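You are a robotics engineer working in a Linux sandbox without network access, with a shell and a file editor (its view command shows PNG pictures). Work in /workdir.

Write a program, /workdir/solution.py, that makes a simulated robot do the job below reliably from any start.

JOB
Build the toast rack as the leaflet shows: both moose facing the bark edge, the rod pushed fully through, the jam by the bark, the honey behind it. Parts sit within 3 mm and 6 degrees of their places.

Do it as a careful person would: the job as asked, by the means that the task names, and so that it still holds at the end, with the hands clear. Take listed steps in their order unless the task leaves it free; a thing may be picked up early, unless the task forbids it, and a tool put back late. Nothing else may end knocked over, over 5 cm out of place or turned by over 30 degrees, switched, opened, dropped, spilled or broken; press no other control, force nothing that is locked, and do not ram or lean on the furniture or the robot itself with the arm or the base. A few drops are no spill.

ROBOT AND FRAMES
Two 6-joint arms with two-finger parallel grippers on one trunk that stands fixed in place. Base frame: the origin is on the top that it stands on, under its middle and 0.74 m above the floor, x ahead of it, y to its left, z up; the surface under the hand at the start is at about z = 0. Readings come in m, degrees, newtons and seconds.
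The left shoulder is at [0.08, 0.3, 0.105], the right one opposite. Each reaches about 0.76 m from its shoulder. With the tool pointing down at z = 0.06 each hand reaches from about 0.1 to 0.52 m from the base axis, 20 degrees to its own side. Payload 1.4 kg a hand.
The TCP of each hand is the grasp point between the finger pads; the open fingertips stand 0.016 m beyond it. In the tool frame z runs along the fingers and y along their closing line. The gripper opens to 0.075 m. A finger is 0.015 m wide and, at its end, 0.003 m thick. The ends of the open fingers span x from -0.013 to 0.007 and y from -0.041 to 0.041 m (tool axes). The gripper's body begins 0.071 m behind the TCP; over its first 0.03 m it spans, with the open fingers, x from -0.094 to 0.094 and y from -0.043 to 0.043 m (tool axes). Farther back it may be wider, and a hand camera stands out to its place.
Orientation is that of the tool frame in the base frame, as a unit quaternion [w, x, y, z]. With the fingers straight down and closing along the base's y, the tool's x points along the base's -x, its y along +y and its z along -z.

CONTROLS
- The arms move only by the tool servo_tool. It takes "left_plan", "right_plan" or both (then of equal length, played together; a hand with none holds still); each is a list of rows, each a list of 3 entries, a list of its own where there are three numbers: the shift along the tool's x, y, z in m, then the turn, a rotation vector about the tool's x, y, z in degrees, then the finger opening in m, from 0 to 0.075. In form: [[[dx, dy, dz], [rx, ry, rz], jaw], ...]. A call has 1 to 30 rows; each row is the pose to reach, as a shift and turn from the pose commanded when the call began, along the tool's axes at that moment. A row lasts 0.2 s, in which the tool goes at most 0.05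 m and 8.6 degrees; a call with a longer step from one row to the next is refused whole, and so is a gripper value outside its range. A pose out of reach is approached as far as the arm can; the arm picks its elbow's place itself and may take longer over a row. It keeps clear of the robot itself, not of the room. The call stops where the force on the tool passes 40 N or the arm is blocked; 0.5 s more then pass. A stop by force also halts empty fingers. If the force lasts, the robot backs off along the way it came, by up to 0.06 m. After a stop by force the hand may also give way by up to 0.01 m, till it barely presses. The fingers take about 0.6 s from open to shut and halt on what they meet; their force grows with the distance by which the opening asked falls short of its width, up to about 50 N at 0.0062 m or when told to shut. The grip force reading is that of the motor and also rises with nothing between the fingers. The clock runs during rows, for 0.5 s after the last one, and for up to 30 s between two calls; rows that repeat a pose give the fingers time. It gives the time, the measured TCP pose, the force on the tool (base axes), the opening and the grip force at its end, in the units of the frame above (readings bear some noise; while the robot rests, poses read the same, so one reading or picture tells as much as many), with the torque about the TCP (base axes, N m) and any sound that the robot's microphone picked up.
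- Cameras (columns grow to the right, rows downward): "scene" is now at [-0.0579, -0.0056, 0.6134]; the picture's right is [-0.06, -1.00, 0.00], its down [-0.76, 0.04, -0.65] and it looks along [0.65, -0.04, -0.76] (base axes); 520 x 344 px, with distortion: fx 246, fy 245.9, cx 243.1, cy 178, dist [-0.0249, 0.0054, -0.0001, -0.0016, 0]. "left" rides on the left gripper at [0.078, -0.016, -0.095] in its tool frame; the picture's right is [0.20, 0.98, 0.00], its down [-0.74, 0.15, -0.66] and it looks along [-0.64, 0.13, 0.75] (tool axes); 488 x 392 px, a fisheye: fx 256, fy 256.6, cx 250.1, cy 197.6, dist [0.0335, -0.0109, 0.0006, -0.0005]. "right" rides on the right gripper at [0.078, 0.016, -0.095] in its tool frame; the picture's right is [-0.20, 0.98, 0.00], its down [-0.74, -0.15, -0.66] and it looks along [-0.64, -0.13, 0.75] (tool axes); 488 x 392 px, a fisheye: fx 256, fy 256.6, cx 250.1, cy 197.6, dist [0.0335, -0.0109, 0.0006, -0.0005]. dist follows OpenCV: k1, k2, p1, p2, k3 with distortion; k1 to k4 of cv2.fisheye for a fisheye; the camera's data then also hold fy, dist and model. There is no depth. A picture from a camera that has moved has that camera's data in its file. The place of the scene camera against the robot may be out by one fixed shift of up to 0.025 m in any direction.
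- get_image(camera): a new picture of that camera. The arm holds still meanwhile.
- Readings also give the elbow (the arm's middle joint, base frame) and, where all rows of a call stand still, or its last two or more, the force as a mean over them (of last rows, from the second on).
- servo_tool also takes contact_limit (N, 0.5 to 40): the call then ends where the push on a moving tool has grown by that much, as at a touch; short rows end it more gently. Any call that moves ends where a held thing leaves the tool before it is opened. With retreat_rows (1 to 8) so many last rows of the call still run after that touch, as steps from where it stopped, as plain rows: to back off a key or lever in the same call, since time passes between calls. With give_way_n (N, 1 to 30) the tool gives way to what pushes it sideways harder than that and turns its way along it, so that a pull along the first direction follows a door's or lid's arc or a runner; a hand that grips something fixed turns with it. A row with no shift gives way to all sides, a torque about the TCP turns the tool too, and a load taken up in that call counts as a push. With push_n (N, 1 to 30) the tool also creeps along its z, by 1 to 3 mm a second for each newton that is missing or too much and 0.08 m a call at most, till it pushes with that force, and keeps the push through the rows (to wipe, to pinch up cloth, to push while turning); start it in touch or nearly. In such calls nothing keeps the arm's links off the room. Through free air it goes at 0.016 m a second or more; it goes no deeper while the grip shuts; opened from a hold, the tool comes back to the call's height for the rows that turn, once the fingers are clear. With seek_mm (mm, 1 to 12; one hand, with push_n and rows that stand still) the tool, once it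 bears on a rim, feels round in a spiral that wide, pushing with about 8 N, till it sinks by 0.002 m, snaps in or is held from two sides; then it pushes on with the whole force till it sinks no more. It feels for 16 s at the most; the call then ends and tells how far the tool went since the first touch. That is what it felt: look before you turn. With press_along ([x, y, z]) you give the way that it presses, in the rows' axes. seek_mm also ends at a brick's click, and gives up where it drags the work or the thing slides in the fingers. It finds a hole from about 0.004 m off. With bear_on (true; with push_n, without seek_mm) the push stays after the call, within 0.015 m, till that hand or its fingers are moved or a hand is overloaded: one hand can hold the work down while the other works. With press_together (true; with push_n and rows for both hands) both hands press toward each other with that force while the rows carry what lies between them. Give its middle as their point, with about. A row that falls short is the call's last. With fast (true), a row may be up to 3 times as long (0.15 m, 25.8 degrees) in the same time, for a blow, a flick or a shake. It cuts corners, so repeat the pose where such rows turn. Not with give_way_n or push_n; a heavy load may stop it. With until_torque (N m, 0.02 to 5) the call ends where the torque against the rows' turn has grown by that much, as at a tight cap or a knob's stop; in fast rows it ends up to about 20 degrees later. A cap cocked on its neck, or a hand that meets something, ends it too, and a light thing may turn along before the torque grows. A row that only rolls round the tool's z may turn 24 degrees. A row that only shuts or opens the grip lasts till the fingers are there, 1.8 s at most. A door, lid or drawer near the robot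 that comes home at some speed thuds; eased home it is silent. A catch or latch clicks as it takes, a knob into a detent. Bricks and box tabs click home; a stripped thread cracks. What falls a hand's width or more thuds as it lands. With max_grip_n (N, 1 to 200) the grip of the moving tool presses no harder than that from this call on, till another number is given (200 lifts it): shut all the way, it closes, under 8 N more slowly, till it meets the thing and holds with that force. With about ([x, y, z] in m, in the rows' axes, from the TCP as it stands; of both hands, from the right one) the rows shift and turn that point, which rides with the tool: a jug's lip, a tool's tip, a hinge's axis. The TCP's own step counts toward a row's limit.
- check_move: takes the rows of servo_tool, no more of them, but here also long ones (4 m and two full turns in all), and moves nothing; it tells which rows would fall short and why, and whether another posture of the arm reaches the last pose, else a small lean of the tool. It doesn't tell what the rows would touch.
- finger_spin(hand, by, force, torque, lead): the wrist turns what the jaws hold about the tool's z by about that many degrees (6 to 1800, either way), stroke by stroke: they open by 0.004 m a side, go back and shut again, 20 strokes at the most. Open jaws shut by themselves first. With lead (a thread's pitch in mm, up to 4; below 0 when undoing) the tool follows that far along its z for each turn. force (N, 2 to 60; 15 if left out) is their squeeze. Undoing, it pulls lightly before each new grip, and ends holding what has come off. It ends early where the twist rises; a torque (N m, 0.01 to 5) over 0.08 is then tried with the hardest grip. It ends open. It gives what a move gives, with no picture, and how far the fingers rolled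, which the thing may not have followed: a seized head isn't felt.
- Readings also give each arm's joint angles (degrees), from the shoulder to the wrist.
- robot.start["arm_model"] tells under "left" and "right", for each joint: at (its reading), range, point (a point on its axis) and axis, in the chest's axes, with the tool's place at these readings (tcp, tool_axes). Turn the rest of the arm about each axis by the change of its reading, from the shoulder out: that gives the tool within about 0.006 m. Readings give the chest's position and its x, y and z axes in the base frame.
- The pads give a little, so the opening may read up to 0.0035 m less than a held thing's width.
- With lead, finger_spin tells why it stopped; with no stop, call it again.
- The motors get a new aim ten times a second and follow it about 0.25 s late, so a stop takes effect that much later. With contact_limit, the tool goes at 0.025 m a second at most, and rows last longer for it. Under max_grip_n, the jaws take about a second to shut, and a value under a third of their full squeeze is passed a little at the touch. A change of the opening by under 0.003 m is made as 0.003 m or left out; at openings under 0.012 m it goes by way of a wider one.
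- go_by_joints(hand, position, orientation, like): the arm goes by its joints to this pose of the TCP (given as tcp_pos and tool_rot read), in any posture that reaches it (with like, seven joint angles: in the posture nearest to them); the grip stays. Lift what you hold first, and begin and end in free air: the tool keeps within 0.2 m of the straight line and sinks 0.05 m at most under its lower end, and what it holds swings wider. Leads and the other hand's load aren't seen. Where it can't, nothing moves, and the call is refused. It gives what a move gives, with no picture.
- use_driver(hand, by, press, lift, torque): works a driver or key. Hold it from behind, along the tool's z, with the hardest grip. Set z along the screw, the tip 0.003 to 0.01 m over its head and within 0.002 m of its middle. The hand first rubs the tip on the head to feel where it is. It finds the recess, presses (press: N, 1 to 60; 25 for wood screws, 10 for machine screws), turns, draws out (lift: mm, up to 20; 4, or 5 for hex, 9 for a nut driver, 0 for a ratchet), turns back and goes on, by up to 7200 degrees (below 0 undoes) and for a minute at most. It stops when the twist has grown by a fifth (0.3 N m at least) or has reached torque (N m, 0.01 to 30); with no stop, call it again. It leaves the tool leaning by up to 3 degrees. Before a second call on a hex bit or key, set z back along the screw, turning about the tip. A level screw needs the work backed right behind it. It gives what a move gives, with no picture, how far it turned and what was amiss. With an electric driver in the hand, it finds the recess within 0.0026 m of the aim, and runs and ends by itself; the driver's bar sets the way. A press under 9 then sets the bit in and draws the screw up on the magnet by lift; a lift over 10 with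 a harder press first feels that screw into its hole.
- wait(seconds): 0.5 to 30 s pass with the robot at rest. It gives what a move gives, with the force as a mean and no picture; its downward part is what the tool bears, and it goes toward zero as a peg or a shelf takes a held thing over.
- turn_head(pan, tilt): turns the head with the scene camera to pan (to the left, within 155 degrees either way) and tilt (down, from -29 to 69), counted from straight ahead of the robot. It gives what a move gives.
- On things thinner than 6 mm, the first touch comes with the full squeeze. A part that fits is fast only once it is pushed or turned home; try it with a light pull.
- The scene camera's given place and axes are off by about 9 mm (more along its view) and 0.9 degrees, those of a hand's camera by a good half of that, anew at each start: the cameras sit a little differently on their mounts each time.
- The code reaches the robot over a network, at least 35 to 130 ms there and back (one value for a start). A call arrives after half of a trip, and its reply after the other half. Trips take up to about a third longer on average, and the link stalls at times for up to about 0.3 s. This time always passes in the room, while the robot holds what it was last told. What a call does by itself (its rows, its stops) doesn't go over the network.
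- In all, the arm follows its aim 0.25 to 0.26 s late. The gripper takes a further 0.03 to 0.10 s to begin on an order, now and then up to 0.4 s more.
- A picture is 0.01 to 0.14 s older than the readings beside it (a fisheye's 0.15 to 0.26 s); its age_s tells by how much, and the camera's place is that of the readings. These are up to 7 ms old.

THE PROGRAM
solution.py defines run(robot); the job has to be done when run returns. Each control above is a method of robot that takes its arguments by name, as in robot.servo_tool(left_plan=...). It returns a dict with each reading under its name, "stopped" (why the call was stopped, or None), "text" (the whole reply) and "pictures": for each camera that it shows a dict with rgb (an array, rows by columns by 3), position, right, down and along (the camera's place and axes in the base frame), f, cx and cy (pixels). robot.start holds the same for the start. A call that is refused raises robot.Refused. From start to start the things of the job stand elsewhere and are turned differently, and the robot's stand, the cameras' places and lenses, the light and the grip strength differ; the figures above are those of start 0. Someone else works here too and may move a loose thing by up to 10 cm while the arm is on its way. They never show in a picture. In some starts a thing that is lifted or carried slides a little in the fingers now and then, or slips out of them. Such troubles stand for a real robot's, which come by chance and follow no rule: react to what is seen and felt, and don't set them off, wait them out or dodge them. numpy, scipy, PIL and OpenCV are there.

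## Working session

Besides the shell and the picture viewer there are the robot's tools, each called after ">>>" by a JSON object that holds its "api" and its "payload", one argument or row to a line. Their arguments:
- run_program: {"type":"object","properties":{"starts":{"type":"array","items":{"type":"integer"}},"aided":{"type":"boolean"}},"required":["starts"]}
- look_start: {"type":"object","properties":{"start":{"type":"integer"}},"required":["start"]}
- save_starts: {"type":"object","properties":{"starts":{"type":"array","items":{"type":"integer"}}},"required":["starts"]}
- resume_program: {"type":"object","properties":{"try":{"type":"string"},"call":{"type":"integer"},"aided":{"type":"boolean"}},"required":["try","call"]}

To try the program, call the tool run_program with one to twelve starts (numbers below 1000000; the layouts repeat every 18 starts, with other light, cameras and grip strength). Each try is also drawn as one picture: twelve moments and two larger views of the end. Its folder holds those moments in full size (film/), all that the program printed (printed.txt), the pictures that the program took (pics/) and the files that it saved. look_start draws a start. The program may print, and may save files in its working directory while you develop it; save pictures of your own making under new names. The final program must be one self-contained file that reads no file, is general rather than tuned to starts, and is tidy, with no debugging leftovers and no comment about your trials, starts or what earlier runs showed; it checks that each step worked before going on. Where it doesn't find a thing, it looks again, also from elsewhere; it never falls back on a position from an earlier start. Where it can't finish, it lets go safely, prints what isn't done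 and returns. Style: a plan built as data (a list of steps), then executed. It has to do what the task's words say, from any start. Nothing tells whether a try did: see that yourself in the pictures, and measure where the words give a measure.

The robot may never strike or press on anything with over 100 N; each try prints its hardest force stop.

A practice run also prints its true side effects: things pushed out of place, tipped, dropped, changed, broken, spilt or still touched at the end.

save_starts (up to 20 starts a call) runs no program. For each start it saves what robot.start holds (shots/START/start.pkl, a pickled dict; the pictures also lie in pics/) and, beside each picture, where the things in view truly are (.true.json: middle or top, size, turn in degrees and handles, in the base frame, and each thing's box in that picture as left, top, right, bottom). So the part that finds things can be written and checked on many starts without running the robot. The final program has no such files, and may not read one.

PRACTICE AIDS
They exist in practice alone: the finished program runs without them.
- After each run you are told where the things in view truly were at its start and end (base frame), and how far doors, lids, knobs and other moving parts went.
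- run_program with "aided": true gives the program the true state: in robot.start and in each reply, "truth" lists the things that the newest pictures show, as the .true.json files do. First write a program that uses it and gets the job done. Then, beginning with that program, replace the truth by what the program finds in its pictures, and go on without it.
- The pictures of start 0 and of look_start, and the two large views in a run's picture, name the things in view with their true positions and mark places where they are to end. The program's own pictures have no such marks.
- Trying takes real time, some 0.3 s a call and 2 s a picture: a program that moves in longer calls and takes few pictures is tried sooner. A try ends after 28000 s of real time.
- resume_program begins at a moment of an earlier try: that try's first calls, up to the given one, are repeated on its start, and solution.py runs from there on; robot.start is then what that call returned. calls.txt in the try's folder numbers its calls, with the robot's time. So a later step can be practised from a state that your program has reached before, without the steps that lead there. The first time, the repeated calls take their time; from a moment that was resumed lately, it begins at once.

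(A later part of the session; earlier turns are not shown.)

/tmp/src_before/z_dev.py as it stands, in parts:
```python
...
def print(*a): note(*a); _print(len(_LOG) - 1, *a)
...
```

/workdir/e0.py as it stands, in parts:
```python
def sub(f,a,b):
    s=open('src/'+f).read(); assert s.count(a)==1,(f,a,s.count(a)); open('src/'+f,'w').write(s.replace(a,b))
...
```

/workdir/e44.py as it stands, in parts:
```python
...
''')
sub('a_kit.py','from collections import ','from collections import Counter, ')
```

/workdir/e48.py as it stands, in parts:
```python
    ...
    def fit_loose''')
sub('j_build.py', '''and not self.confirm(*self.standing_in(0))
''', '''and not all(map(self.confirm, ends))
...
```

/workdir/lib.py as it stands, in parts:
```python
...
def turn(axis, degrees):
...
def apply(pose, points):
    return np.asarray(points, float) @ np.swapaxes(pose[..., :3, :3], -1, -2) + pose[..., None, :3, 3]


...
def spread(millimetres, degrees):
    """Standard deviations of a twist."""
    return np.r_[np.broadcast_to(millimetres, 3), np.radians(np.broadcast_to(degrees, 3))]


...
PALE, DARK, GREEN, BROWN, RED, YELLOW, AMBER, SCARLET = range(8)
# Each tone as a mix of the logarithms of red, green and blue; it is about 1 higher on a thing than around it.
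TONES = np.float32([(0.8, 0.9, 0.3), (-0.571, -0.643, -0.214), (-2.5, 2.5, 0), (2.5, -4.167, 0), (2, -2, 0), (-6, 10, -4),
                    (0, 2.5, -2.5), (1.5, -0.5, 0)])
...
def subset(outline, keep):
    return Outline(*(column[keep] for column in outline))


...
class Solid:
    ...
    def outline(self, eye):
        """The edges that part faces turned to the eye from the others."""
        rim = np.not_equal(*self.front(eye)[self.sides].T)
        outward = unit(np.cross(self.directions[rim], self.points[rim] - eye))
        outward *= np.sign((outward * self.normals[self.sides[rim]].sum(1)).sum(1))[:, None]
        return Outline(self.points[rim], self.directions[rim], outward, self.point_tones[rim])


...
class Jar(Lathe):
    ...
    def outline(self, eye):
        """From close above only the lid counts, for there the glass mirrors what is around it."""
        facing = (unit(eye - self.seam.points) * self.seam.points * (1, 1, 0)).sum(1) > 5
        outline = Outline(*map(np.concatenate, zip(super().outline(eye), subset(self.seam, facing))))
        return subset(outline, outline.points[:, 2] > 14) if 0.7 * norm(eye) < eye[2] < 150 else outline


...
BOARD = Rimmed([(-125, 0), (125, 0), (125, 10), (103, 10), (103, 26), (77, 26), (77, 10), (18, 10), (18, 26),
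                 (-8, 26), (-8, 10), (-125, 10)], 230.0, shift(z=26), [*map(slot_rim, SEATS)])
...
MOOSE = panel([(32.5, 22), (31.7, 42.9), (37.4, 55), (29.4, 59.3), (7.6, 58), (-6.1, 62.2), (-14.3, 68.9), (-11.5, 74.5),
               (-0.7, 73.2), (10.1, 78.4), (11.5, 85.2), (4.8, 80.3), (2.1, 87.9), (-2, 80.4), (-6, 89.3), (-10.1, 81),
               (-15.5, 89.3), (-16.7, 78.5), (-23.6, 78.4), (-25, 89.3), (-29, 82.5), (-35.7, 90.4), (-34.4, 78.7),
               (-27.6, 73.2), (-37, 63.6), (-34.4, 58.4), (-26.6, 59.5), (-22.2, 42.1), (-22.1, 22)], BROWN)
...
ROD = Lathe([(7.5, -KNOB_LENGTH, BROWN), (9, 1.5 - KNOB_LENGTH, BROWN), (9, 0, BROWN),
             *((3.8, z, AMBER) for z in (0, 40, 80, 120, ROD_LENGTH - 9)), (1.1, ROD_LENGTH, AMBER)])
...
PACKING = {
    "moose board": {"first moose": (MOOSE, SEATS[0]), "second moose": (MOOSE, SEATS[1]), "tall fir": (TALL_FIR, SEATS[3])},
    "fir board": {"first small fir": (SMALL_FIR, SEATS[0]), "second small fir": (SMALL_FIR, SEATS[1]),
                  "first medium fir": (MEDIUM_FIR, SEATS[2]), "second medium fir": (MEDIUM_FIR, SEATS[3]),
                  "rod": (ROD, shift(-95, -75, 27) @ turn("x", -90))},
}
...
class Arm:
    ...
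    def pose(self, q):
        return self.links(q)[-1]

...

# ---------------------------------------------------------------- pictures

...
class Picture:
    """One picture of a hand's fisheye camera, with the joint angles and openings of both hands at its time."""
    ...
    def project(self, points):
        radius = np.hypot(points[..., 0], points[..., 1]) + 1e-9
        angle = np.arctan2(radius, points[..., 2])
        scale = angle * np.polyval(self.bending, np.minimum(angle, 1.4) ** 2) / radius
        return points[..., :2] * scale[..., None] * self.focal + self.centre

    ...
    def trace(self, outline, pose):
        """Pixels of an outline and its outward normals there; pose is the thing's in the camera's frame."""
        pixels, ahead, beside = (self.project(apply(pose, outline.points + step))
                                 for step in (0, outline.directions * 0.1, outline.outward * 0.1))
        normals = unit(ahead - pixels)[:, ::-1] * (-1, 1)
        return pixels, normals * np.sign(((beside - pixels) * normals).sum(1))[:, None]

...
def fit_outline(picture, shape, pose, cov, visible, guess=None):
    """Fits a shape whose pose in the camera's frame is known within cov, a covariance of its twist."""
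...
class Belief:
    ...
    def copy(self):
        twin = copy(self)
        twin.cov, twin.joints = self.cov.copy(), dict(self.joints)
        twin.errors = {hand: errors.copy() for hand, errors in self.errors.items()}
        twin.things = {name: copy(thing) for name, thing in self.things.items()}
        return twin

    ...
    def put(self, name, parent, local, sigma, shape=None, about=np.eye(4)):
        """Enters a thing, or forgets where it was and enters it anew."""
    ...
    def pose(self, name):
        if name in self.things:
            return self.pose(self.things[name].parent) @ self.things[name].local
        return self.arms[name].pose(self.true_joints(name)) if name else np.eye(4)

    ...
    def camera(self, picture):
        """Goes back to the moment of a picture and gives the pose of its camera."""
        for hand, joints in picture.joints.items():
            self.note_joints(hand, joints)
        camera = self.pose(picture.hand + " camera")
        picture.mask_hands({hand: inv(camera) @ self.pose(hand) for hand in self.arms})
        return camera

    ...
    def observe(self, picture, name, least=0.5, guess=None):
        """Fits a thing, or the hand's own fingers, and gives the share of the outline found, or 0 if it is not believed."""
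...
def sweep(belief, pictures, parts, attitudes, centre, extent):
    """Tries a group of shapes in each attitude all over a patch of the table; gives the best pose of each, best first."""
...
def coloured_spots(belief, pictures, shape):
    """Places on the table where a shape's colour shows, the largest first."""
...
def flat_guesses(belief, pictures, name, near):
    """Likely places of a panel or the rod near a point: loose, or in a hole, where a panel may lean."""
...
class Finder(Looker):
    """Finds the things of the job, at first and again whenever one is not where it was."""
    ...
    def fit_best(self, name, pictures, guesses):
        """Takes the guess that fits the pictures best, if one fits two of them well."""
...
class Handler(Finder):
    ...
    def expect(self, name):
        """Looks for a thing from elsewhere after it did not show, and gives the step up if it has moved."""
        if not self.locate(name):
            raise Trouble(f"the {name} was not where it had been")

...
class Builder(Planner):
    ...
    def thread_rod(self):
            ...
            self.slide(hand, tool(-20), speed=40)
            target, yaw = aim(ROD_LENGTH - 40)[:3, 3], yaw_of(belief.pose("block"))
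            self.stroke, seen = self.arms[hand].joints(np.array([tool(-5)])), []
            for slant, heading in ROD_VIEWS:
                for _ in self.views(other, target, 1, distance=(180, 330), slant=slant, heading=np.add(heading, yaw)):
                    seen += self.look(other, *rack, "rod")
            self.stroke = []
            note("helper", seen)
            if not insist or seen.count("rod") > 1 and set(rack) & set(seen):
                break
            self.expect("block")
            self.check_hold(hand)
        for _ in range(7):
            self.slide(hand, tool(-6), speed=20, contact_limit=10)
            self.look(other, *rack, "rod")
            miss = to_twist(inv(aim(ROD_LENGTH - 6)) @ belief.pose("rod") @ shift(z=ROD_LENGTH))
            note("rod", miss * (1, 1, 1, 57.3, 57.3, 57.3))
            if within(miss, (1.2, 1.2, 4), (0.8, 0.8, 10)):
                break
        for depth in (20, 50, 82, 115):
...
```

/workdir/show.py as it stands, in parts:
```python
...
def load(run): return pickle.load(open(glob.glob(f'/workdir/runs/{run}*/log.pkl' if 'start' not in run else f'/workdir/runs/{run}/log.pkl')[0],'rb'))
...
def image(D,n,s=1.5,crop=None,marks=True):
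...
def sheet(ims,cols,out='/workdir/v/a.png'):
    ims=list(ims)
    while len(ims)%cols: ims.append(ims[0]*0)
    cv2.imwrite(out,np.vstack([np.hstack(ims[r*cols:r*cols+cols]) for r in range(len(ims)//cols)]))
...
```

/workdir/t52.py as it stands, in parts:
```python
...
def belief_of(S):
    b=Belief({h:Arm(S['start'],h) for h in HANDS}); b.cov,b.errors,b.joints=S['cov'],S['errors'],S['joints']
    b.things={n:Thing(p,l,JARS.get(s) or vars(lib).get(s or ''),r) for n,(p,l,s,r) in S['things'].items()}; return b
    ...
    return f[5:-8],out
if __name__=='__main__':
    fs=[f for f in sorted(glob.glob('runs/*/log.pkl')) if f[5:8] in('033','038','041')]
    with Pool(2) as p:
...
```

```bash
cd /workdir; cat > t56.py <<'E'
import lib,sys
from lib import *
from t52 import belief_of
import pickle,glob
from multiprocessing import Pool
OLD=TONES[BROWN].copy(); NEW=(10,-16,5.3)
def jobs():
    out=[]
    for f in sorted(glob.glob('runs/*/log.pkl')):
        if f[5:8]<'021' or f[5:8]=='045': continue
        D=pickle.load(open(f,'rb')); E=[e for e in D['ev'] if e['kind']=='loose' and 'moose' in e['name'] and 'state' in e and e['pics'] and all('pictures' in D['log'][p[0]][2] for p in e['pics'])]
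        if f[5:8]=='145': E=[e for e in E if e['n']<130 or norm(e['near'][:2]-(232,-44))<75][:12]
        else: E=[e for e in E if e['ok']][:2]+[e for e in E if not e['ok']][:2]
        for e in E: out.append((f[5:-8],e,[list(D['log'][p[0]][2]['pictures'].values())[0] for p in e['pics']]))
    return out
def one(a):
    f,e,raw=a; res=[]
    try:
        pics=[Picture(d,*p[1:]) for d,p in zip(raw,e['pics'])]
        for c in (OLD,NEW):
            TONES[BROWN]=c; b=belief_of(pickle.loads(pickle.dumps(e['state']))); res.append([s[:2].round() for s in coloured_spots(b,pics,MOOSE)[:3]])
        j=Finder.__new__(Finder); j.belief=b; j.present=lambda:0
        ok=j.fit_best(e['name'],pics,flat_guesses(b,pics,e['name'],e['near'])); mid=lambda P:apply(P,[MOOSE.middle])[0].round()
        return f,e['n'],e['near'][:2],'old',e['ok'] and mid(e['pose']),'new',ok and mid(b.pose(e['name'])),'| spots',*res[0],'->',*res[1]
    except Exception as x: return f,repr(x)
if __name__=='__main__':
    J=jobs(); print(len(J),flush=True)
    with Pool(2) as p:
        for r in p.imap(one,J): print(*r,flush=True)
E
time timeout 560 python t56.py
```

```text
39
021_start48 661 [ 123. -170.] old [ 97. -53.  41.] new False | spots [  78. -331.] [ 86. -61.] [256.  10.] -> [ 97. -44.] [257.  11.] [144. 197.]
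021_start48 634 [339.  -9.] old False new False | spots [  65. -308.] [ 62. 287.] [125. -51.] -> [124. -53.] [ 91. 233.] [394.  -9.]
021_start48 643 [291. -74.] old False new False | spots [  59. -306.] [258.  -2.] [ 99. -36.] -> [259.  -2.] [ 96. -34.] [134. 192.]
021_start55 1411 [277.  16.] old [238.   6.  35.] new [238.   6.  35.] | spots [245.  21.] [  48. -368.] [ 31. 298.] -> [243.  14.] [ 142. -483.] [246.  55.]
021_start55 668 [266.  67.] old False new [248.  68.  81.] | spots [-48. -75.] [254. -72.] [278.  82.] -> [ 281. -122.] [ 14. -68.] [277.  66.]
021_start55 677 [249.   0.] old False new [238.   4.  34.] | spots [ 21. 366.] [  27. -416.] [229.  53.] -> [242. -29.] [237.  16.] [193. 118.]
023_start55 724 [184. 560.] old [264. 502.  64.] new False | spots [ 95. 467.] [189. 716.] [227. 274.] -> [312. 527.] [218. 270.] [214. 410.]
023_start55 95 [246. 504.] old False new [263. 503.  65.] | spots [302. 529.] [243. 527.] [103. 412.] -> [304. 528.] [241. 527.] [234. 295.]
023_start55 101 [188. 420.] old False new False | spots [260. 484.] [236. 272.] [ 68. 325.] -> [229. 267.] [303. 518.] [304. 571.]
028_start100 2253 [388.  93.] old [456. 106.  35.] new [456. 105.  36.] | spots [407. 113.] [476. 123.] [42. 40.] -> [483. 126.] [391.  82.] [252.  82.]
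028_start100 126 [469. 117.] old False new [457. 105.  37.] | spots [363. 110.] [465. 137.] [554. 122.] -> [463. 118.] [367. 114.] [478. 176.]
028_start100 135 [328. 136.] old False new False | spots [108. 321.] [  71. -287.] [463. 119.] -> [155. 263.] [463. 114.] [308. 139.]
028_start101 120 [260. 243.] old [256. 245.  36.] new [257. 245.  36.] | spots [261. 251.] [ 62. 336.] [ 88. 301.] -> [246. 228.] [108. 309.] [318. 129.]
028_start104 533 [339. 137.] old [352. 188.  31.] new [352. 188.  29.] | spots [339. 151.] [ 45. 346.] [361. 178.] -> [339. 154.] [361. 183.] [235.  95.]
028_start104 524 [484. 332.] old False new False | spots [502. 529.] [275. 390.] [352. 389.] -> [335. 165.] [270. 389.] [489. 568.]
028_start105 968 [230. 439.] old [218. 440.  15.] new [218. 440.  14.] | spots [ 61. 305.] [275. 246.] [360. 544.] -> [207. 447.] [269. 243.] [365. 545.]
028_start105 1000 [325. 353.] old [310. 327.  25.] new [310. 326.  24.] | spots [344. 459.] [292. 259.] [362. 546.] -> [315. 339.] [364. 546.] [290. 269.]
028_start105 569 [298. 270.] old False new False | spots [ 62. 354.] [366. 480.] [204. 424.] -> [205. 423.] [291. 265.] [382. 579.]
028_start105 578 [228. 462.] old False new [217. 441.  14.] | spots [275. 231.] [344. 538.] [222. 437.] -> [207. 451.] [266. 227.] [365. 544.]
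029_start107 117 [410. 358.] old [402. 365.  30.] new [402. 364.  30.] | spots [493. 278.] [385. 405.] [291. 151.] -> [403. 361.] [494. 277.] [293. 158.]
029_start109 310 [285. 273.] old [259. 362.  35.] new False | spots [228. 330.] [253. 367.] [110. 485.] -> [257. 318.] [261. 355.] [200. 441.]
029_start109 333 [259. 362.] old [261. 364.  31.] new [262. 365.  30.] | spots [239. 357.] [539. 413.] [266. 322.] -> [238. 353.] [ 99. 319.] [262. 262.]
029_start109 117 [256. 332.] old False new [263. 365.  30.] | spots [244. 380.] [ 71. 318.] [541. 411.] -> [246. 354.] [195. 437.] [ 98. 350.]
029_start109 126 [338. 429.] old False new False | spots [555. 406.] [404. 497.] [227. 431.] -> [553. 409.] [244. 413.] [405. 503.]
029_start110 556 [413. 452.] old [391. 452.  49.] new [391. 452.  49.] | spots [459. 646.] [433. 522.] [207. 459.] -> [417. 451.] [240. 469.] [311. 357.]
044_start205 337 [296.  11.] old [296.  22.  78.] new [296.  22.  78.] | spots [296.  44.] [140. 336.] [442. 130.] -> [294.  44.] [318.  16.] [ 277. -422.]
044_start205 443 [304. -35.] old [296.  19.  78.] new [296.  19.  78.] | spots [307.  12.] [343. 106.] [237. -15.] -> [346. 108.] [287.  76.] [324.  42.]
044_start205 385 [296.  23.] old False new [295.  19.  78.] | spots [312.  50.] [153. 379.] [311. 120.] -> [316.  50.] [ 186. -510.] [280.  -1.]
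044_start205 400 [302.  37.] old False new [296.  19.  79.] | spots [ 47. 364.] [301.  45.] [296. 129.] -> [302.  45.] [232. 121.] [333.  -7.]
145_start205 91 [295.  11.] old False new [233. -45.  26.] | spots [239. -19.] [312.  79.] [-68.  -7.] -> [230. -22.] [ 188. -527.] [ 287. -449.]
145_start205 106 [383. 116.] old False new False | spots [ 42. 344.] [473. 266.] [340. 228.] -> [236. -29.] [338. 240.] [  1. 369.]
145_start205 115 [301.  55.] old False new False | spots [233.  95.] [290. -31.] [37. 31.] -> [235.  84.] [264. -30.] [232. 119.]
145_start205 124 [232. 127.] old False new False | spots [251. 125.] [12. 43.] [277. 535.] -> [240.  74.] [278. 535.] [232. 164.]
145_start205 687 [223. -41.] old [232. -44.  26.] new [233. -44.  26.] | spots [  79. -307.] [199. -13.] [269. -20.] -> [225.  -1.] [256. -34.] [ 181. -512.]
145_start205 713 [232. -44.] old False new [232. -44.  25.] | spots [222. -38.] [295. -31.] [230.  50.] -> [227.   7.] [227. -36.] [ 181. -513.]
145_start205 1773 [259.   3.] old [232. -44.  27.] new [232. -44.  27.] | spots [  46. -342.] [ 34. 358.] [224.  77.] -> [239.  26.] [233. -19.] [ 29. 374.]
145_start205 2364 [231. -24.] old [233. -43.  25.] new [233. -43.  26.] | spots [  61. -328.] [239. -11.] [271. -52.] -> [235. -11.] [  44. -334.] [36. 39.]
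145_start205 2387 [233. -43.] old False new [233. -43.  27.] | spots [240.  -1.] [227.  55.] [ 154. -184.] -> [237.  -1.] [241. -36.] [ 137. -212.]
145_start205 2404 [244.   2.] old [232. -43.  27.] new [232. -43.  27.] | spots [232.  68.] [225.  25.] [  75. -367.] -> [231.   6.] [237. -33.] [ 185. -519.]
real	3m10.951s
user	5m52.724s
sys	0m4.199s
```

```bash
cd /workdir; cat > t57.py <<'E'
from t56 import *
import show
D=pickle.load(open('runs/021_start55/log.pkl','rb')); e=[e for e in D['ev'] if e['kind']=='loose' and e['n']==668][0]
pics=[Picture(list(D['log'][p[0]][2]['pictures'].values())[0],*p[1:]) for p in e['pics']]
TONES[BROWN]=NEW; b=belief_of(e['state']); j=Finder.__new__(Finder); j.belief=b; j.present=lambda:0
print(e['name'],[(n,t.parent) for n,t in b.things.items() if 'fir' in n or 'moose' in n])
print(j.fit_best(e['name'],pics,flat_guesses(b,pics,e['name'],e['near'])),[b.copy().observe(p,e['name'],.3) for p in pics])
ims=[]
for p,q in zip(pics,e['pics']):
    P=inv(b.camera(p))@b.pose(e['name']); px=p.trace(p.outline(MOOSE,P),P)[0]; D['ev']=[dict(kind='fit',pic=q[0],name='m',px=px,off=px[:,0]*0,found=px[:,0]>0,ok=1)]; ims.append(show.image(D,q[0],1.2))
show.sheet(ims,3)
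E
python t57.py
```

```text
first moose [('moose board', None), ('second moose', 'block'), ('tall fir', 'block'), ('fir board', None), ('first small fir', 'block'), ('second small fir', 'block'), ('first medium fir', 'block'), ('second medium fir', 'block')]
True [np.float64(0.7115384615384616), np.float64(0.8602150537634409), np.float64(0.8947368421052632)]
```

View /workdir/v/a.png

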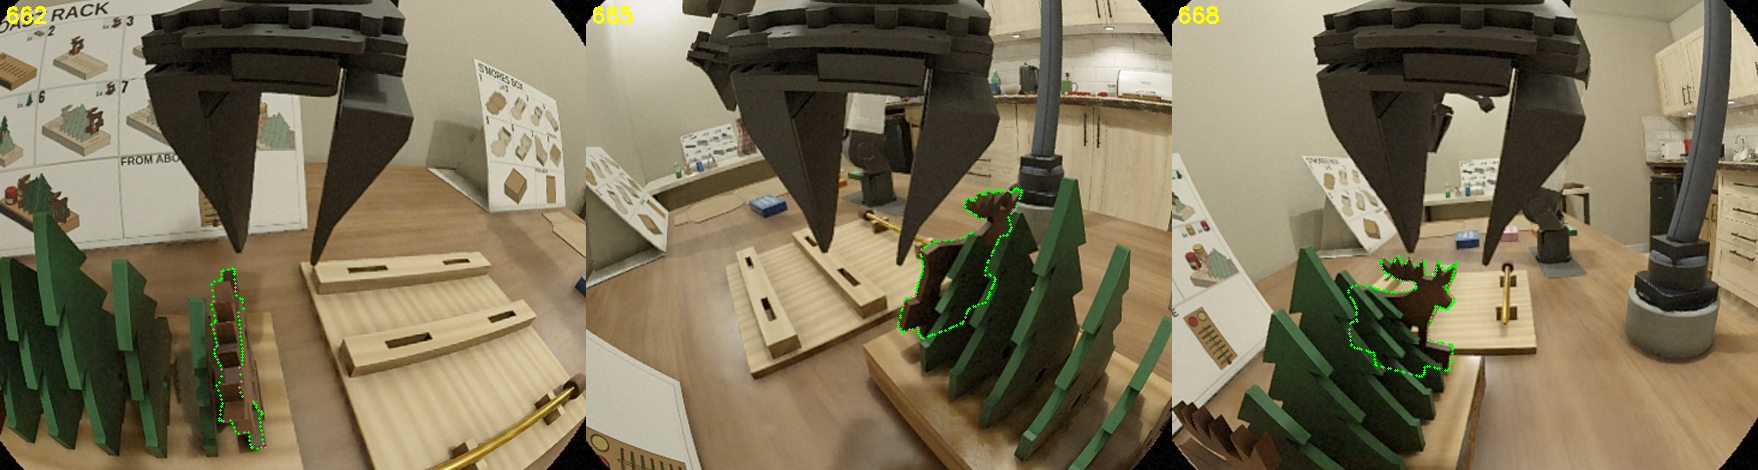

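```bash
cd /workdir; python - <<'E'
from e0 import *
sub('a_kit.py','(2.5, -4.167, 0)','(10, -16, 5.3)')
sub('j_build.py','''if not insist or seen.count("rod") > 1 and set(rack) & set(seen):
                break
            self.expect("block")
''','''if not insist or seen.count("rod") > 1 and ends[0] in seen:
                break
            self.expect(ends[0])
''')
E
./build.sh; cat > t58.py <<'E'
import lib
from lib import *
from t52 import belief_of
import pickle,glob
from multiprocessing import Pool
np.set_printoptions(precision=2,suppress=True,linewidth=200)
NEW=TONES[BROWN].copy(); OLD=(2.5,-4.167,0)
def one(f):
    D=pickle.load(open(f,'rb')); ev=D['ev']; pic=lambda e:Picture(list(D['log'][e['pic']][2]['pictures'].values())[0],e['hand'],e['joints'],e['gap'])
    helper=[e['text'].count('moose') for e in ev if e['kind']=='note' and e['text'].startswith('helper')]
    E=[e for e in ev if e['kind']=='fit' and e['trial'] and e['name']=='first moose']; E=[e for e in E if e['n']==E[0]['n']][:3]
    S=pickle.load(open(glob.glob(f[:-7]+'cp_step0_*')[0],'rb')); S1=pickle.load(open(sorted(glob.glob(f[:-7]+'cp_step1_*'),key=lambda s:int(s.split('_')[-1][:-4]))[0],'rb'))
    true=belief_of(S1).pose('moose board'); out=[]
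    for c in (OLD,NEW):
        TONES[BROWN]=c; b=belief_of(pickle.loads(pickle.dumps(S))); pics=[pic(e) for e in E]
        for p in pics: b.observe(p,'block',.65)
        r=sweep(b,pics,list(PACKING['moose board'].values()),[turn('z',y) for y in np.arange(-30,31,2.5)],b.pose('block')[:3,3]+(-10,280,10),(110,120))
        guess=r[0][1]; b.put('moose board',None,guess,spread((5,5,.3),(.1,.1,2.5)),BOARD)
        for part,(shape,local) in PACKING['moose board'].items(): b.put(part,'moose board',local,spread((0.4,0.4,0.3),(0.7,0.2,0.6)),shape)
        n=sum(b.observe(p,part)>0 for p in pics for part in PACKING['moose board'])
        out.append(f'{norm((guess-true)[:2,3]):.0f}mm {r[0][0]:.2f} n{n}')
    ax=[]; sh=[]
    for e in ev:
        if e['kind']=='fit' and e['name']=='rod' and e['ok'] and not e['trial'] and 'px' in e:
            p=pic(e); r=[]
            for c in (OLD,NEW):
                TONES[BROWN]=c; vis=lambda o,tw:subset(o,norm(p.project(apply(e['pose'],o.points))[:,None]-e['px'],axis=-1).min(1)<3)
                r.append(fit_outline(p,ROD,e['pose'],np.diag(spread((.5,.5,2),(.3,.3,.1))**2),vis))
            ax.append(r[1].twist[2]-r[0].twist[2]); sh.append(r[1].share-r[0].share)
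    return f[5:-8],'helper moose',helper,*out,'axial',np.percentile(ax,[0,50,100]),'share',np.percentile(sh,[0,50,100])
if __name__=='__main__':
    fs=[f for f in sorted(glob.glob('runs/*/log.pkl')) if f[5:8] in('038','041','033')]
    with Pool(2) as p:
        for r in p.imap(one,fs): print(*r,flush=True)
E
time timeout 560 python t58.py
```

```text
033_start68 helper moose [2] 2mm 1.92 n9 2mm 1.96 n9 axial [-0.32 -0.01  0.64] share [-0.03  0.    0.04]
033_start69 helper moose [3] 1mm 1.93 n9 2mm 1.96 n9 axial [-0.04  0.01  0.24] share [-0.05  0.    0.04]
033_start70 helper moose [2] 2mm 1.83 n9 2mm 1.87 n9 axial [-0.11  0.01  0.21] share [-0.02  0.    0.07]
033_start71 helper moose [2] 2mm 1.85 n9 2mm 1.88 n9 axial [-0.24  0.    0.08] share [-0.03  0.    0.18]
033_start72 helper moose [2] 1mm 1.99 n9 1mm 2.01 n9 axial [-0.12 -0.    0.17] share [-0.    0.    0.04]
033_start73 helper moose [3] 2mm 1.88 n9 2mm 1.95 n9 axial [-0.05  0.01  0.98] share [-0.04  0.    0.14]
033_start74 helper moose [3] 1mm 1.99 n9 1mm 2.07 n9 axial [-0.07  0.    0.09] share [-0.02  0.    0.04]
033_start75 helper moose [3] 3mm 1.81 n9 3mm 1.82 n9 axial [-0.2  -0.01  0.22] share [-0.02  0.    0.12]
033_start76 helper moose [3] 2mm 1.99 n9 2mm 2.06 n9 axial [-0.45  0.    0.16] share [-0.06  0.01  0.31]
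033_start77 helper moose [3] 1mm 1.82 n9 1mm 1.85 n9 axial [-0.    0.03  0.13] share [-0.11  0.    0.08]
033_start78 helper moose [3] 2mm 1.92 n9 2mm 1.99 n9 axial [-0.77  0.    0.3 ] share [-0.07  0.    0.05]
033_start79 helper moose [3] 1mm 1.92 n9 1mm 1.96 n9 axial [-0.74 -0.    0.22] share [-0.08  0.    0.03]
038_start112 helper moose [3] 2mm 1.90 n9 2mm 1.97 n9 axial [-0.11  0.01  0.79] share [-0.04  0.    0.1 ]
038_start113 helper moose [3] 2mm 1.86 n9 2mm 1.83 n9 axial [-0.1  -0.    0.14] share [-0.05  0.    0.1 ]
038_start114 helper moose [3] 1mm 1.90 n9 1mm 1.96 n9 axial [-0.12  0.01  2.79] share [-0.03  0.    0.13]
038_start115 helper moose [3] 1mm 1.93 n9 1mm 1.94 n9 axial [-0.35 -0.01  0.02] share [-0.04  0.    0.08]
038_start92 helper moose [3] 3mm 1.97 n9 3mm 2.00 n9 axial [-0.15 -0.    0.44] share [0.   0.01 0.15]
038_start93 helper moose [3] 1mm 1.89 n9 1mm 1.88 n9 axial [-0.27  0.    0.06] share [-0.05  0.    0.09]
038_start94 helper moose [3, 2] 2mm 2.00 n9 2mm 2.04 n9 axial [-0.12  0.    0.14] share [-0.1   0.    0.07]
038_start95 helper moose [3] 2mm 1.85 n9 2mm 1.80 n9 axial [-0.13  0.    0.2 ] share [-0.06  0.    0.03]
038_start96 helper moose [3] 0mm 1.97 n9 0mm 2.02 n9 axial [-0.37  0.    0.16] share [-0.02  0.    0.1 ]
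038_start97 helper moose [3] 3mm 1.86 n9 3mm 1.94 n9 axial [-0.24  0.    0.14] share [-0.07  0.    0.08]
038_start98 helper moose [2] 2mm 1.85 n9 2mm 1.86 n9 axial [-0.04  0.    0.09] share [0.   0.   0.11]
038_start99 helper moose [3] 4mm 1.86 n9 4mm 1.94 n9 axial [-0.04  0.    0.16] share [-0.    0.    0.17]
041_start130 helper moose [4] 4mm 2.02 n9 4mm 2.08 n9 axial [-0.19  0.    0.11] share [-0.03  0.    0.19]
041_start136 helper moose [3] 6mm 2.05 n9 6mm 2.12 n9 axial [-0.36  0.01  0.25] share [-0.02  0.01  0.21]
041_start139 helper moose [3] 2mm 1.94 n9 2mm 2.04 n9 axial [-0.41  0.    0.01] share [-0.07  0.    0.14]
041_start143 helper moose [4] 2mm 1.84 n9 2mm 1.90 n9 axial [-0.04  0.    0.09] share [-0.04  0.    0.06]
041_start145 helper moose [4] 1mm 1.81 n9 3mm 1.85 n9 axial [-0.43  0.    0.45] share [-0.05  0.    0.2 ]
041_start154 helper moose [3] 3mm 1.95 n9 3mm 1.97 n9 axial [-0.59  0.    0.07] share [-0.01  0.    0.06]
041_start157 helper moose [3] 1mm 1.88 n9 1mm 1.97 n9 axial [-0.18  0.    0.18] share [-0.08  0.    0.04]
041_start172 helper moose [3] 2mm 1.81 n9 2mm 1.82 n9 axial [-0.02  0.01  0.27] share [-0.03  0.    0.12]
041_start175 helper moose [3] 2mm 1.86 n9 2mm 1.87 n9 axial [-0.03  0.    0.07] share [-0.01  0.    0.05]
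041_start193 helper moose [3] 4mm 1.90 n9 4mm 1.96 n9 axial [-0.04  0.    0.63] share [-0.03  0.    0.02]
real	0m31.499s
user	1m0.538s
sys	0m1.233s
```

```bash
cd /workdir/src 2>/dev/null && ls; cd /workdir; ls; cat src/build.sh 2>/dev/null || cat build.sh
```

```text
a_kit.py
b_arm.py
c_see.py
d_belief.py
e_find.py
f_move.py
g_look.py
h_hold.py
i_grips.py
j_build.py
k_run.py
z_dev.py
blk0.pkl
blockfit.py
build.sh
cal0.py
calfit0.py
calfit1.py
calfit2.py
calg.py
calls.py
cols.py
cpl.py
e0.py
e1.py
e2.py
e3.py
e4.py
e40.py
e41.py
e42.py
e43.py
e44.py
e45.py
e46.py
e47.py
e48.py
e5.py
explib.py
fake.py
falls0.pkl
falls1.pkl
feas.py
final_v1.py
final_v2.py
final_v3.py
fing.pkl
fing.py
flats.pkl
gam.py
hard.pkl
held.pkl
held.py
heldjars.pkl
jars.pkl
jartest.py
judge.py
kin.py
lag.py
lag2.py
lib.py
lo.py
looses.pkl
moved.py
pics
r10.pkl
r10b.pkl
ra.pkl
rb.pkl
rect.py
rect2.py
refit.py
replay.py
replay2.py
rest.pkl
rods.pkl
rodtones.pkl
runs
settle.out
settle.py
shapefit.py
sheet.py
shots
show.py
solution.py
src
src_old
start0
t1.py
t10.out
t10.py
t10a.txt
t10b.out
t10b.txt
t10c.out
t10d.out
t10e.out
t10f.out
t11.py
t12.py
t13.py
t14.py
t15.py
t16.py
t17.py
t18.py
t19.py
t2.py
t20.py
t21.py
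t22.py
t23.py
t24.py
t25.py
t26.py
t27.py
t28.py
t29.py
t3.py
t30.py
t31.py
t32.py
t33.py
t34.py
t35.py
t35a.txt
t35b.txt
t36.py
t37.py
t38.py
t39.py
t4.py
t40.py
t41.py
t42.py
t43.py
t44.py
t45.py
t46.py
t47.py
t48.py
t49.py
t5.py
t50.py
t51.py
t52.py
t53.py
t54.py
t55.py
t56.py
t57.py
t58.py
t6.py
t7.py
t8.py
t8a.base
t8a.new
t8a.out
t8a.txt
t8b.base
t8b.new
t8b.out
t8b.txt
t9.py
tones.py
unused.py
up.py
v
vis.py
x0.py
x1.py
x2.py
x3.py
x4.py
x5.py
x6.py
x7.py
x7_start.txt
#!/bin/bash
# usage: build.sh [dev [xN.py [checkpoint]]|final]   -> lib.py (all modules) and solution.py
cd /workdir
cat src/[a-y]_*.py > lib.py
if [ "$1" = dev ]; then cat lib.py src/z_dev.py $2 > solution.py
  if [ -n "$3" ]; then python -c "
import base64,zlib,sys;print('import base64 as _b\n_CP=_z.decompress(_b.b64decode(%r))'%base64.b64encode(zlib.compress(open('$3','rb').read())))" >> solution.py; fi
elif [ "$1" = final ]; then grep -v '^ *note(' lib.py > solution.py; fi
```

```bash
cd /workdir; ./build.sh final; cp solution.py final_v4.py; python unused.py; wc solution.py; diff final_v3.py final_v4.py; cat judge.py
```

```text
global _
def run
local outline eye
undefined set()
lines 2276 longest 152
  2276  14583 122927 solution.py
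108c108
< TONES = np.float32([(0.8, 0.9, 0.3), (-0.571, -0.643, -0.214), (-2.5, 2.5, 0), (2.5, -4.167, 0), (2, -2, 0), (-6, 10, -4),
---
> TONES = np.float32([(0.8, 0.9, 0.3), (-0.571, -0.643, -0.214), (-2.5, 2.5, 0), (10, -16, 5.3), (2, -2, 0), (-6, 10, -4),
532a533,541
>     def brassy(self, outline, pose):
>         """Tells whether the rod's shaft stands out in its colour, as far as it is seen from the side; edges of wood do not."""
>         shaft = subset(outline, (outline.tones == AMBER) & (np.abs(unit(apply(pose, outline.points)) @ pose[:3, 2]) < 0.8))
>         if len(shaft.points) < 20:
>             return True
>         lines = shaft.points * (0, 0, 1) + shaft.outward * np.array([-7, -1.5, 0, 1.5, 7])[:, None, None]
>         tones = self.tone(shaft.tones, self.project(apply(pose, lines)))
>         return np.median(tones[1:-1].mean(0) - tones[[0, -1]].max(0)) > 0.85
> 
585c594
<     good = found & (np.abs(misses) < 0.9)
---
>     good = found & (np.abs(misses) < 0.9) & (shape is not ROD or picture.brassy(outline, pose @ from_twist(twist)))
831c840
<         if area > 40 and 80 < place[0] < 560 and all(norm(place - other) > 35 for other in places):
---
>         if area > 40 and -80 < place[0] < 560 and all(norm(place - other) > 35 for other in places):
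1501c1510
<         """Looks for a part by its shape where it was, then by its colour: in the pictures at hand, there, and all around the block."""
---
>         """Looks for a part by its shape where it was, then by its colour: in the pictures at hand, there, round the block and the trunk."""
1508c1517,1518
<         for place in near + [(x, middle + y, 0) for y in (280, 100, 420, -100, -280) for x in (230, 430)]:
---
>         around = [(x, middle + y, 0) for y in (280, 100, 420, -100, -280) for x in (230, 430)] + [(50, 130, 0), (50, -130, 0)]
>         for place in near + around:
1510c1520
<             spots = [spot for spot in coloured_spots(self.belief, pictures, PARTS[name]) if -430 < spot[1] - middle < 560]
---
>             spots = [spot for spot in coloured_spots(self.belief, pictures, PARTS[name]) if abs(spot[1] - middle) < 560]
1791c1801
<         """Lowers what a hand holds onto the table, at a place or else turned any way on a free patch, and opens the fingers."""
---
>         """Lowers what a hand holds onto the table, at a place or else as low as it will lie on a free patch, and opens the fingers."""
1798,1800c1808,1813
<             x, y, yaw = self.rng.uniform((120, -280, -180), (420, 400, 180), (2000, 3)).T
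<             patches = shift(x, y + belief.pose("block")[1, 3], LIFT + 3 - lowest()) @ turn("z", yaw)
<             self.travel_to_first(hand, patches @ shift(*-belief.middle(name)[:2]) @ belief.pose(hand))
---
>             x, y, yaw, lean = self.rng.uniform((120, -280, -180, -40), (420, 400, 180, 40), (4000, 4)).T
>             tools = turn("z", yaw) @ belief.pose(hand) @ turn("y", lean)
>             poses = tools @ belief.things[name].local
>             middles, lows = apply(poses, [PARTS[name].middle])[:, 0], apply(poses, PARTS[name].corners)[..., 2].min(1)
>             tools = shift(x - middles[:, 0], y + belief.pose("block")[1, 3] - middles[:, 1], LIFT + 12 - lows) @ tools
>             self.travel_to_first(hand, tools[np.argsort(middles[:, 2] - lows)])
1804a1818,1819
>         if not place:
>             self.lose(name)
2098d2112
<             self.doubt_hold(hand, 2)
2099a2114
>             self.doubt_hold(hand, 2)
2107c2122
<             if not insist or "rod" in seen and set(rack) & set(seen):
---
>             if not insist or seen.count("rod") > 1 and ends[0] in seen:
2109c2124
<             self.expect("block")
---
>             self.expect(ends[0])
import numpy as np,sys
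# start: block(x,y,yaw); panels (x,y,z,yaw)*7; rod; jam; honey  (mm, from the reported end truth)
D={
116:"347 22 -93|351 64 73 -4,343 -65 66 177,345 -39 76 177,346 -13 86 177,347 13 76 -3,349 39 66 -4,341 -91 73 -3|346 -19 44|324 120 45|384 117 45",
117:"339 203 -97|326 91 73 -7,342 219 66 -7,339 194 76 -7,336 168 86 173,333 142 76 -7,329 117 66 -7,346 245 73 -7|335 162 44|324 304 45|381 295 45",
118:"343 8 -72|331 48 73 18,371 -75 66 -162,363 -50 76 -162,355 -26 86 -162,347 0 76 18,339 24 66 17,378 -100 73 18|356 -31 44|287 92 45|342 110 45",
119:"315 115 -90|315 2 73 0,317 131 66 -1,316 106 76 0,316 80 86 180,315 54 76 0,315 28 66 180,316 157 73 0|316 74 44|288 212 45|346 213 45",
120:"336 46 -94|340 88 73 -4,331 -41 66 176,333 -15 76 176,335 11 86 -4,336 37 76 176,338 62 66 175,329 -67 73 -4|335 5 44|315 145 45|372 142 45",
121:"331 14 -64|313 53 73 26,370 -63 66 -154,359 -40 76 -154,348 -17 86 -154,336 7 76 26,325 29 66 26,381 -87 73 26|350 -22 44|263 91 45|315 115 45",
122:"338 9 -88|338 51 73 2,343 -78 66 -178,342 -52 76 -178,341 -26 86 -178,340 0 76 2,339 26 66 2,344 -104 73 2|341 -32 44|306 105 45|365 107 45",
123:"306 121 -87|312 8 73 3,306 137 66 3,310 59 76 -177,309 85 86 -177,308 111 76 -177,311 33 66 -177,305 163 73 3|309 79 44|274 216 45|332 220 45",
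124:"338 9 -84|335 51 73 6,348 -78 66 -174,346 -52 76 -174,343 -26 86 6,340 0 76 6,338 25 66 5,351 -104 73 6|343 -32 44|302 104 45|359 109 45",
125:"303 13 -92|306 56 73 -2,302 -74 66 178,303 -48 76 178,304 -22 86 178,304 4 76 -2,305 30 66 178,301 -100 73 -2|304 -28 44|279 112 45|336 110 45",
126:"340 -2 -85|337 40 73 5,349 -89 66 -175,347 -64 76 -175,344 -37 86 5,342 -12 76 5,340 14 66 5,351 -115 73 5|344 -43 44|304 92 45|362 98 45",
127:"275 168 -97|263 56 73 -7,278 184 66 -7,269 107 76 -7,272 133 86 173,276 159 76 173,266 82 66 173,282 211 73 -7|272 127 44|259 268 45|317 262 45",
}
for s,t in D.items():
    b,p,r,j,h=t.split('|'); f=lambda x:np.array(x.split(),float); b=f(b); a=np.radians(b[2]+90); R=np.array([[np.cos(a),np.sin(a)],[-np.sin(a),np.cos(a)]])
    loc=lambda v:np.r_[R@(v[:2]-b[:2]),v[2]]
    P=sorted((f(x) for x in p.split(',')),key=lambda v:-loc(v)[1])
    want=np.array([(1,42.5-26*k,z) for k,z in enumerate((73,66,76,86,76,66,73))])
    e=np.linalg.norm(np.array([loc(v) for v in P])-want,axis=1).max()
    print(s,'panel err %.1f'%e,'moose yaw',[P[k][3]-b[2]-90 for k in (0,6)],'rod',loc(f(r)).round(1),'jam',loc(f(j)).round(1),'honey',loc(f(h)).round(1))
```

```bash
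cd /workdir; timeout 500 python t8.py 0 7 2>&1 | tail -20
```

```text
0 cpu 14 rows 1220 l1.00 r1.00 r1.00 r1.00 r1.00 l1.00 l1.00 r0.95 l0.80 l0.80
7 cpu 15 rows 1326 l1.00 l1.00 r1.00 r1.00 r1.00 l1.00 l1.00* r0.80 r0.74 l0.80 l0.80
```

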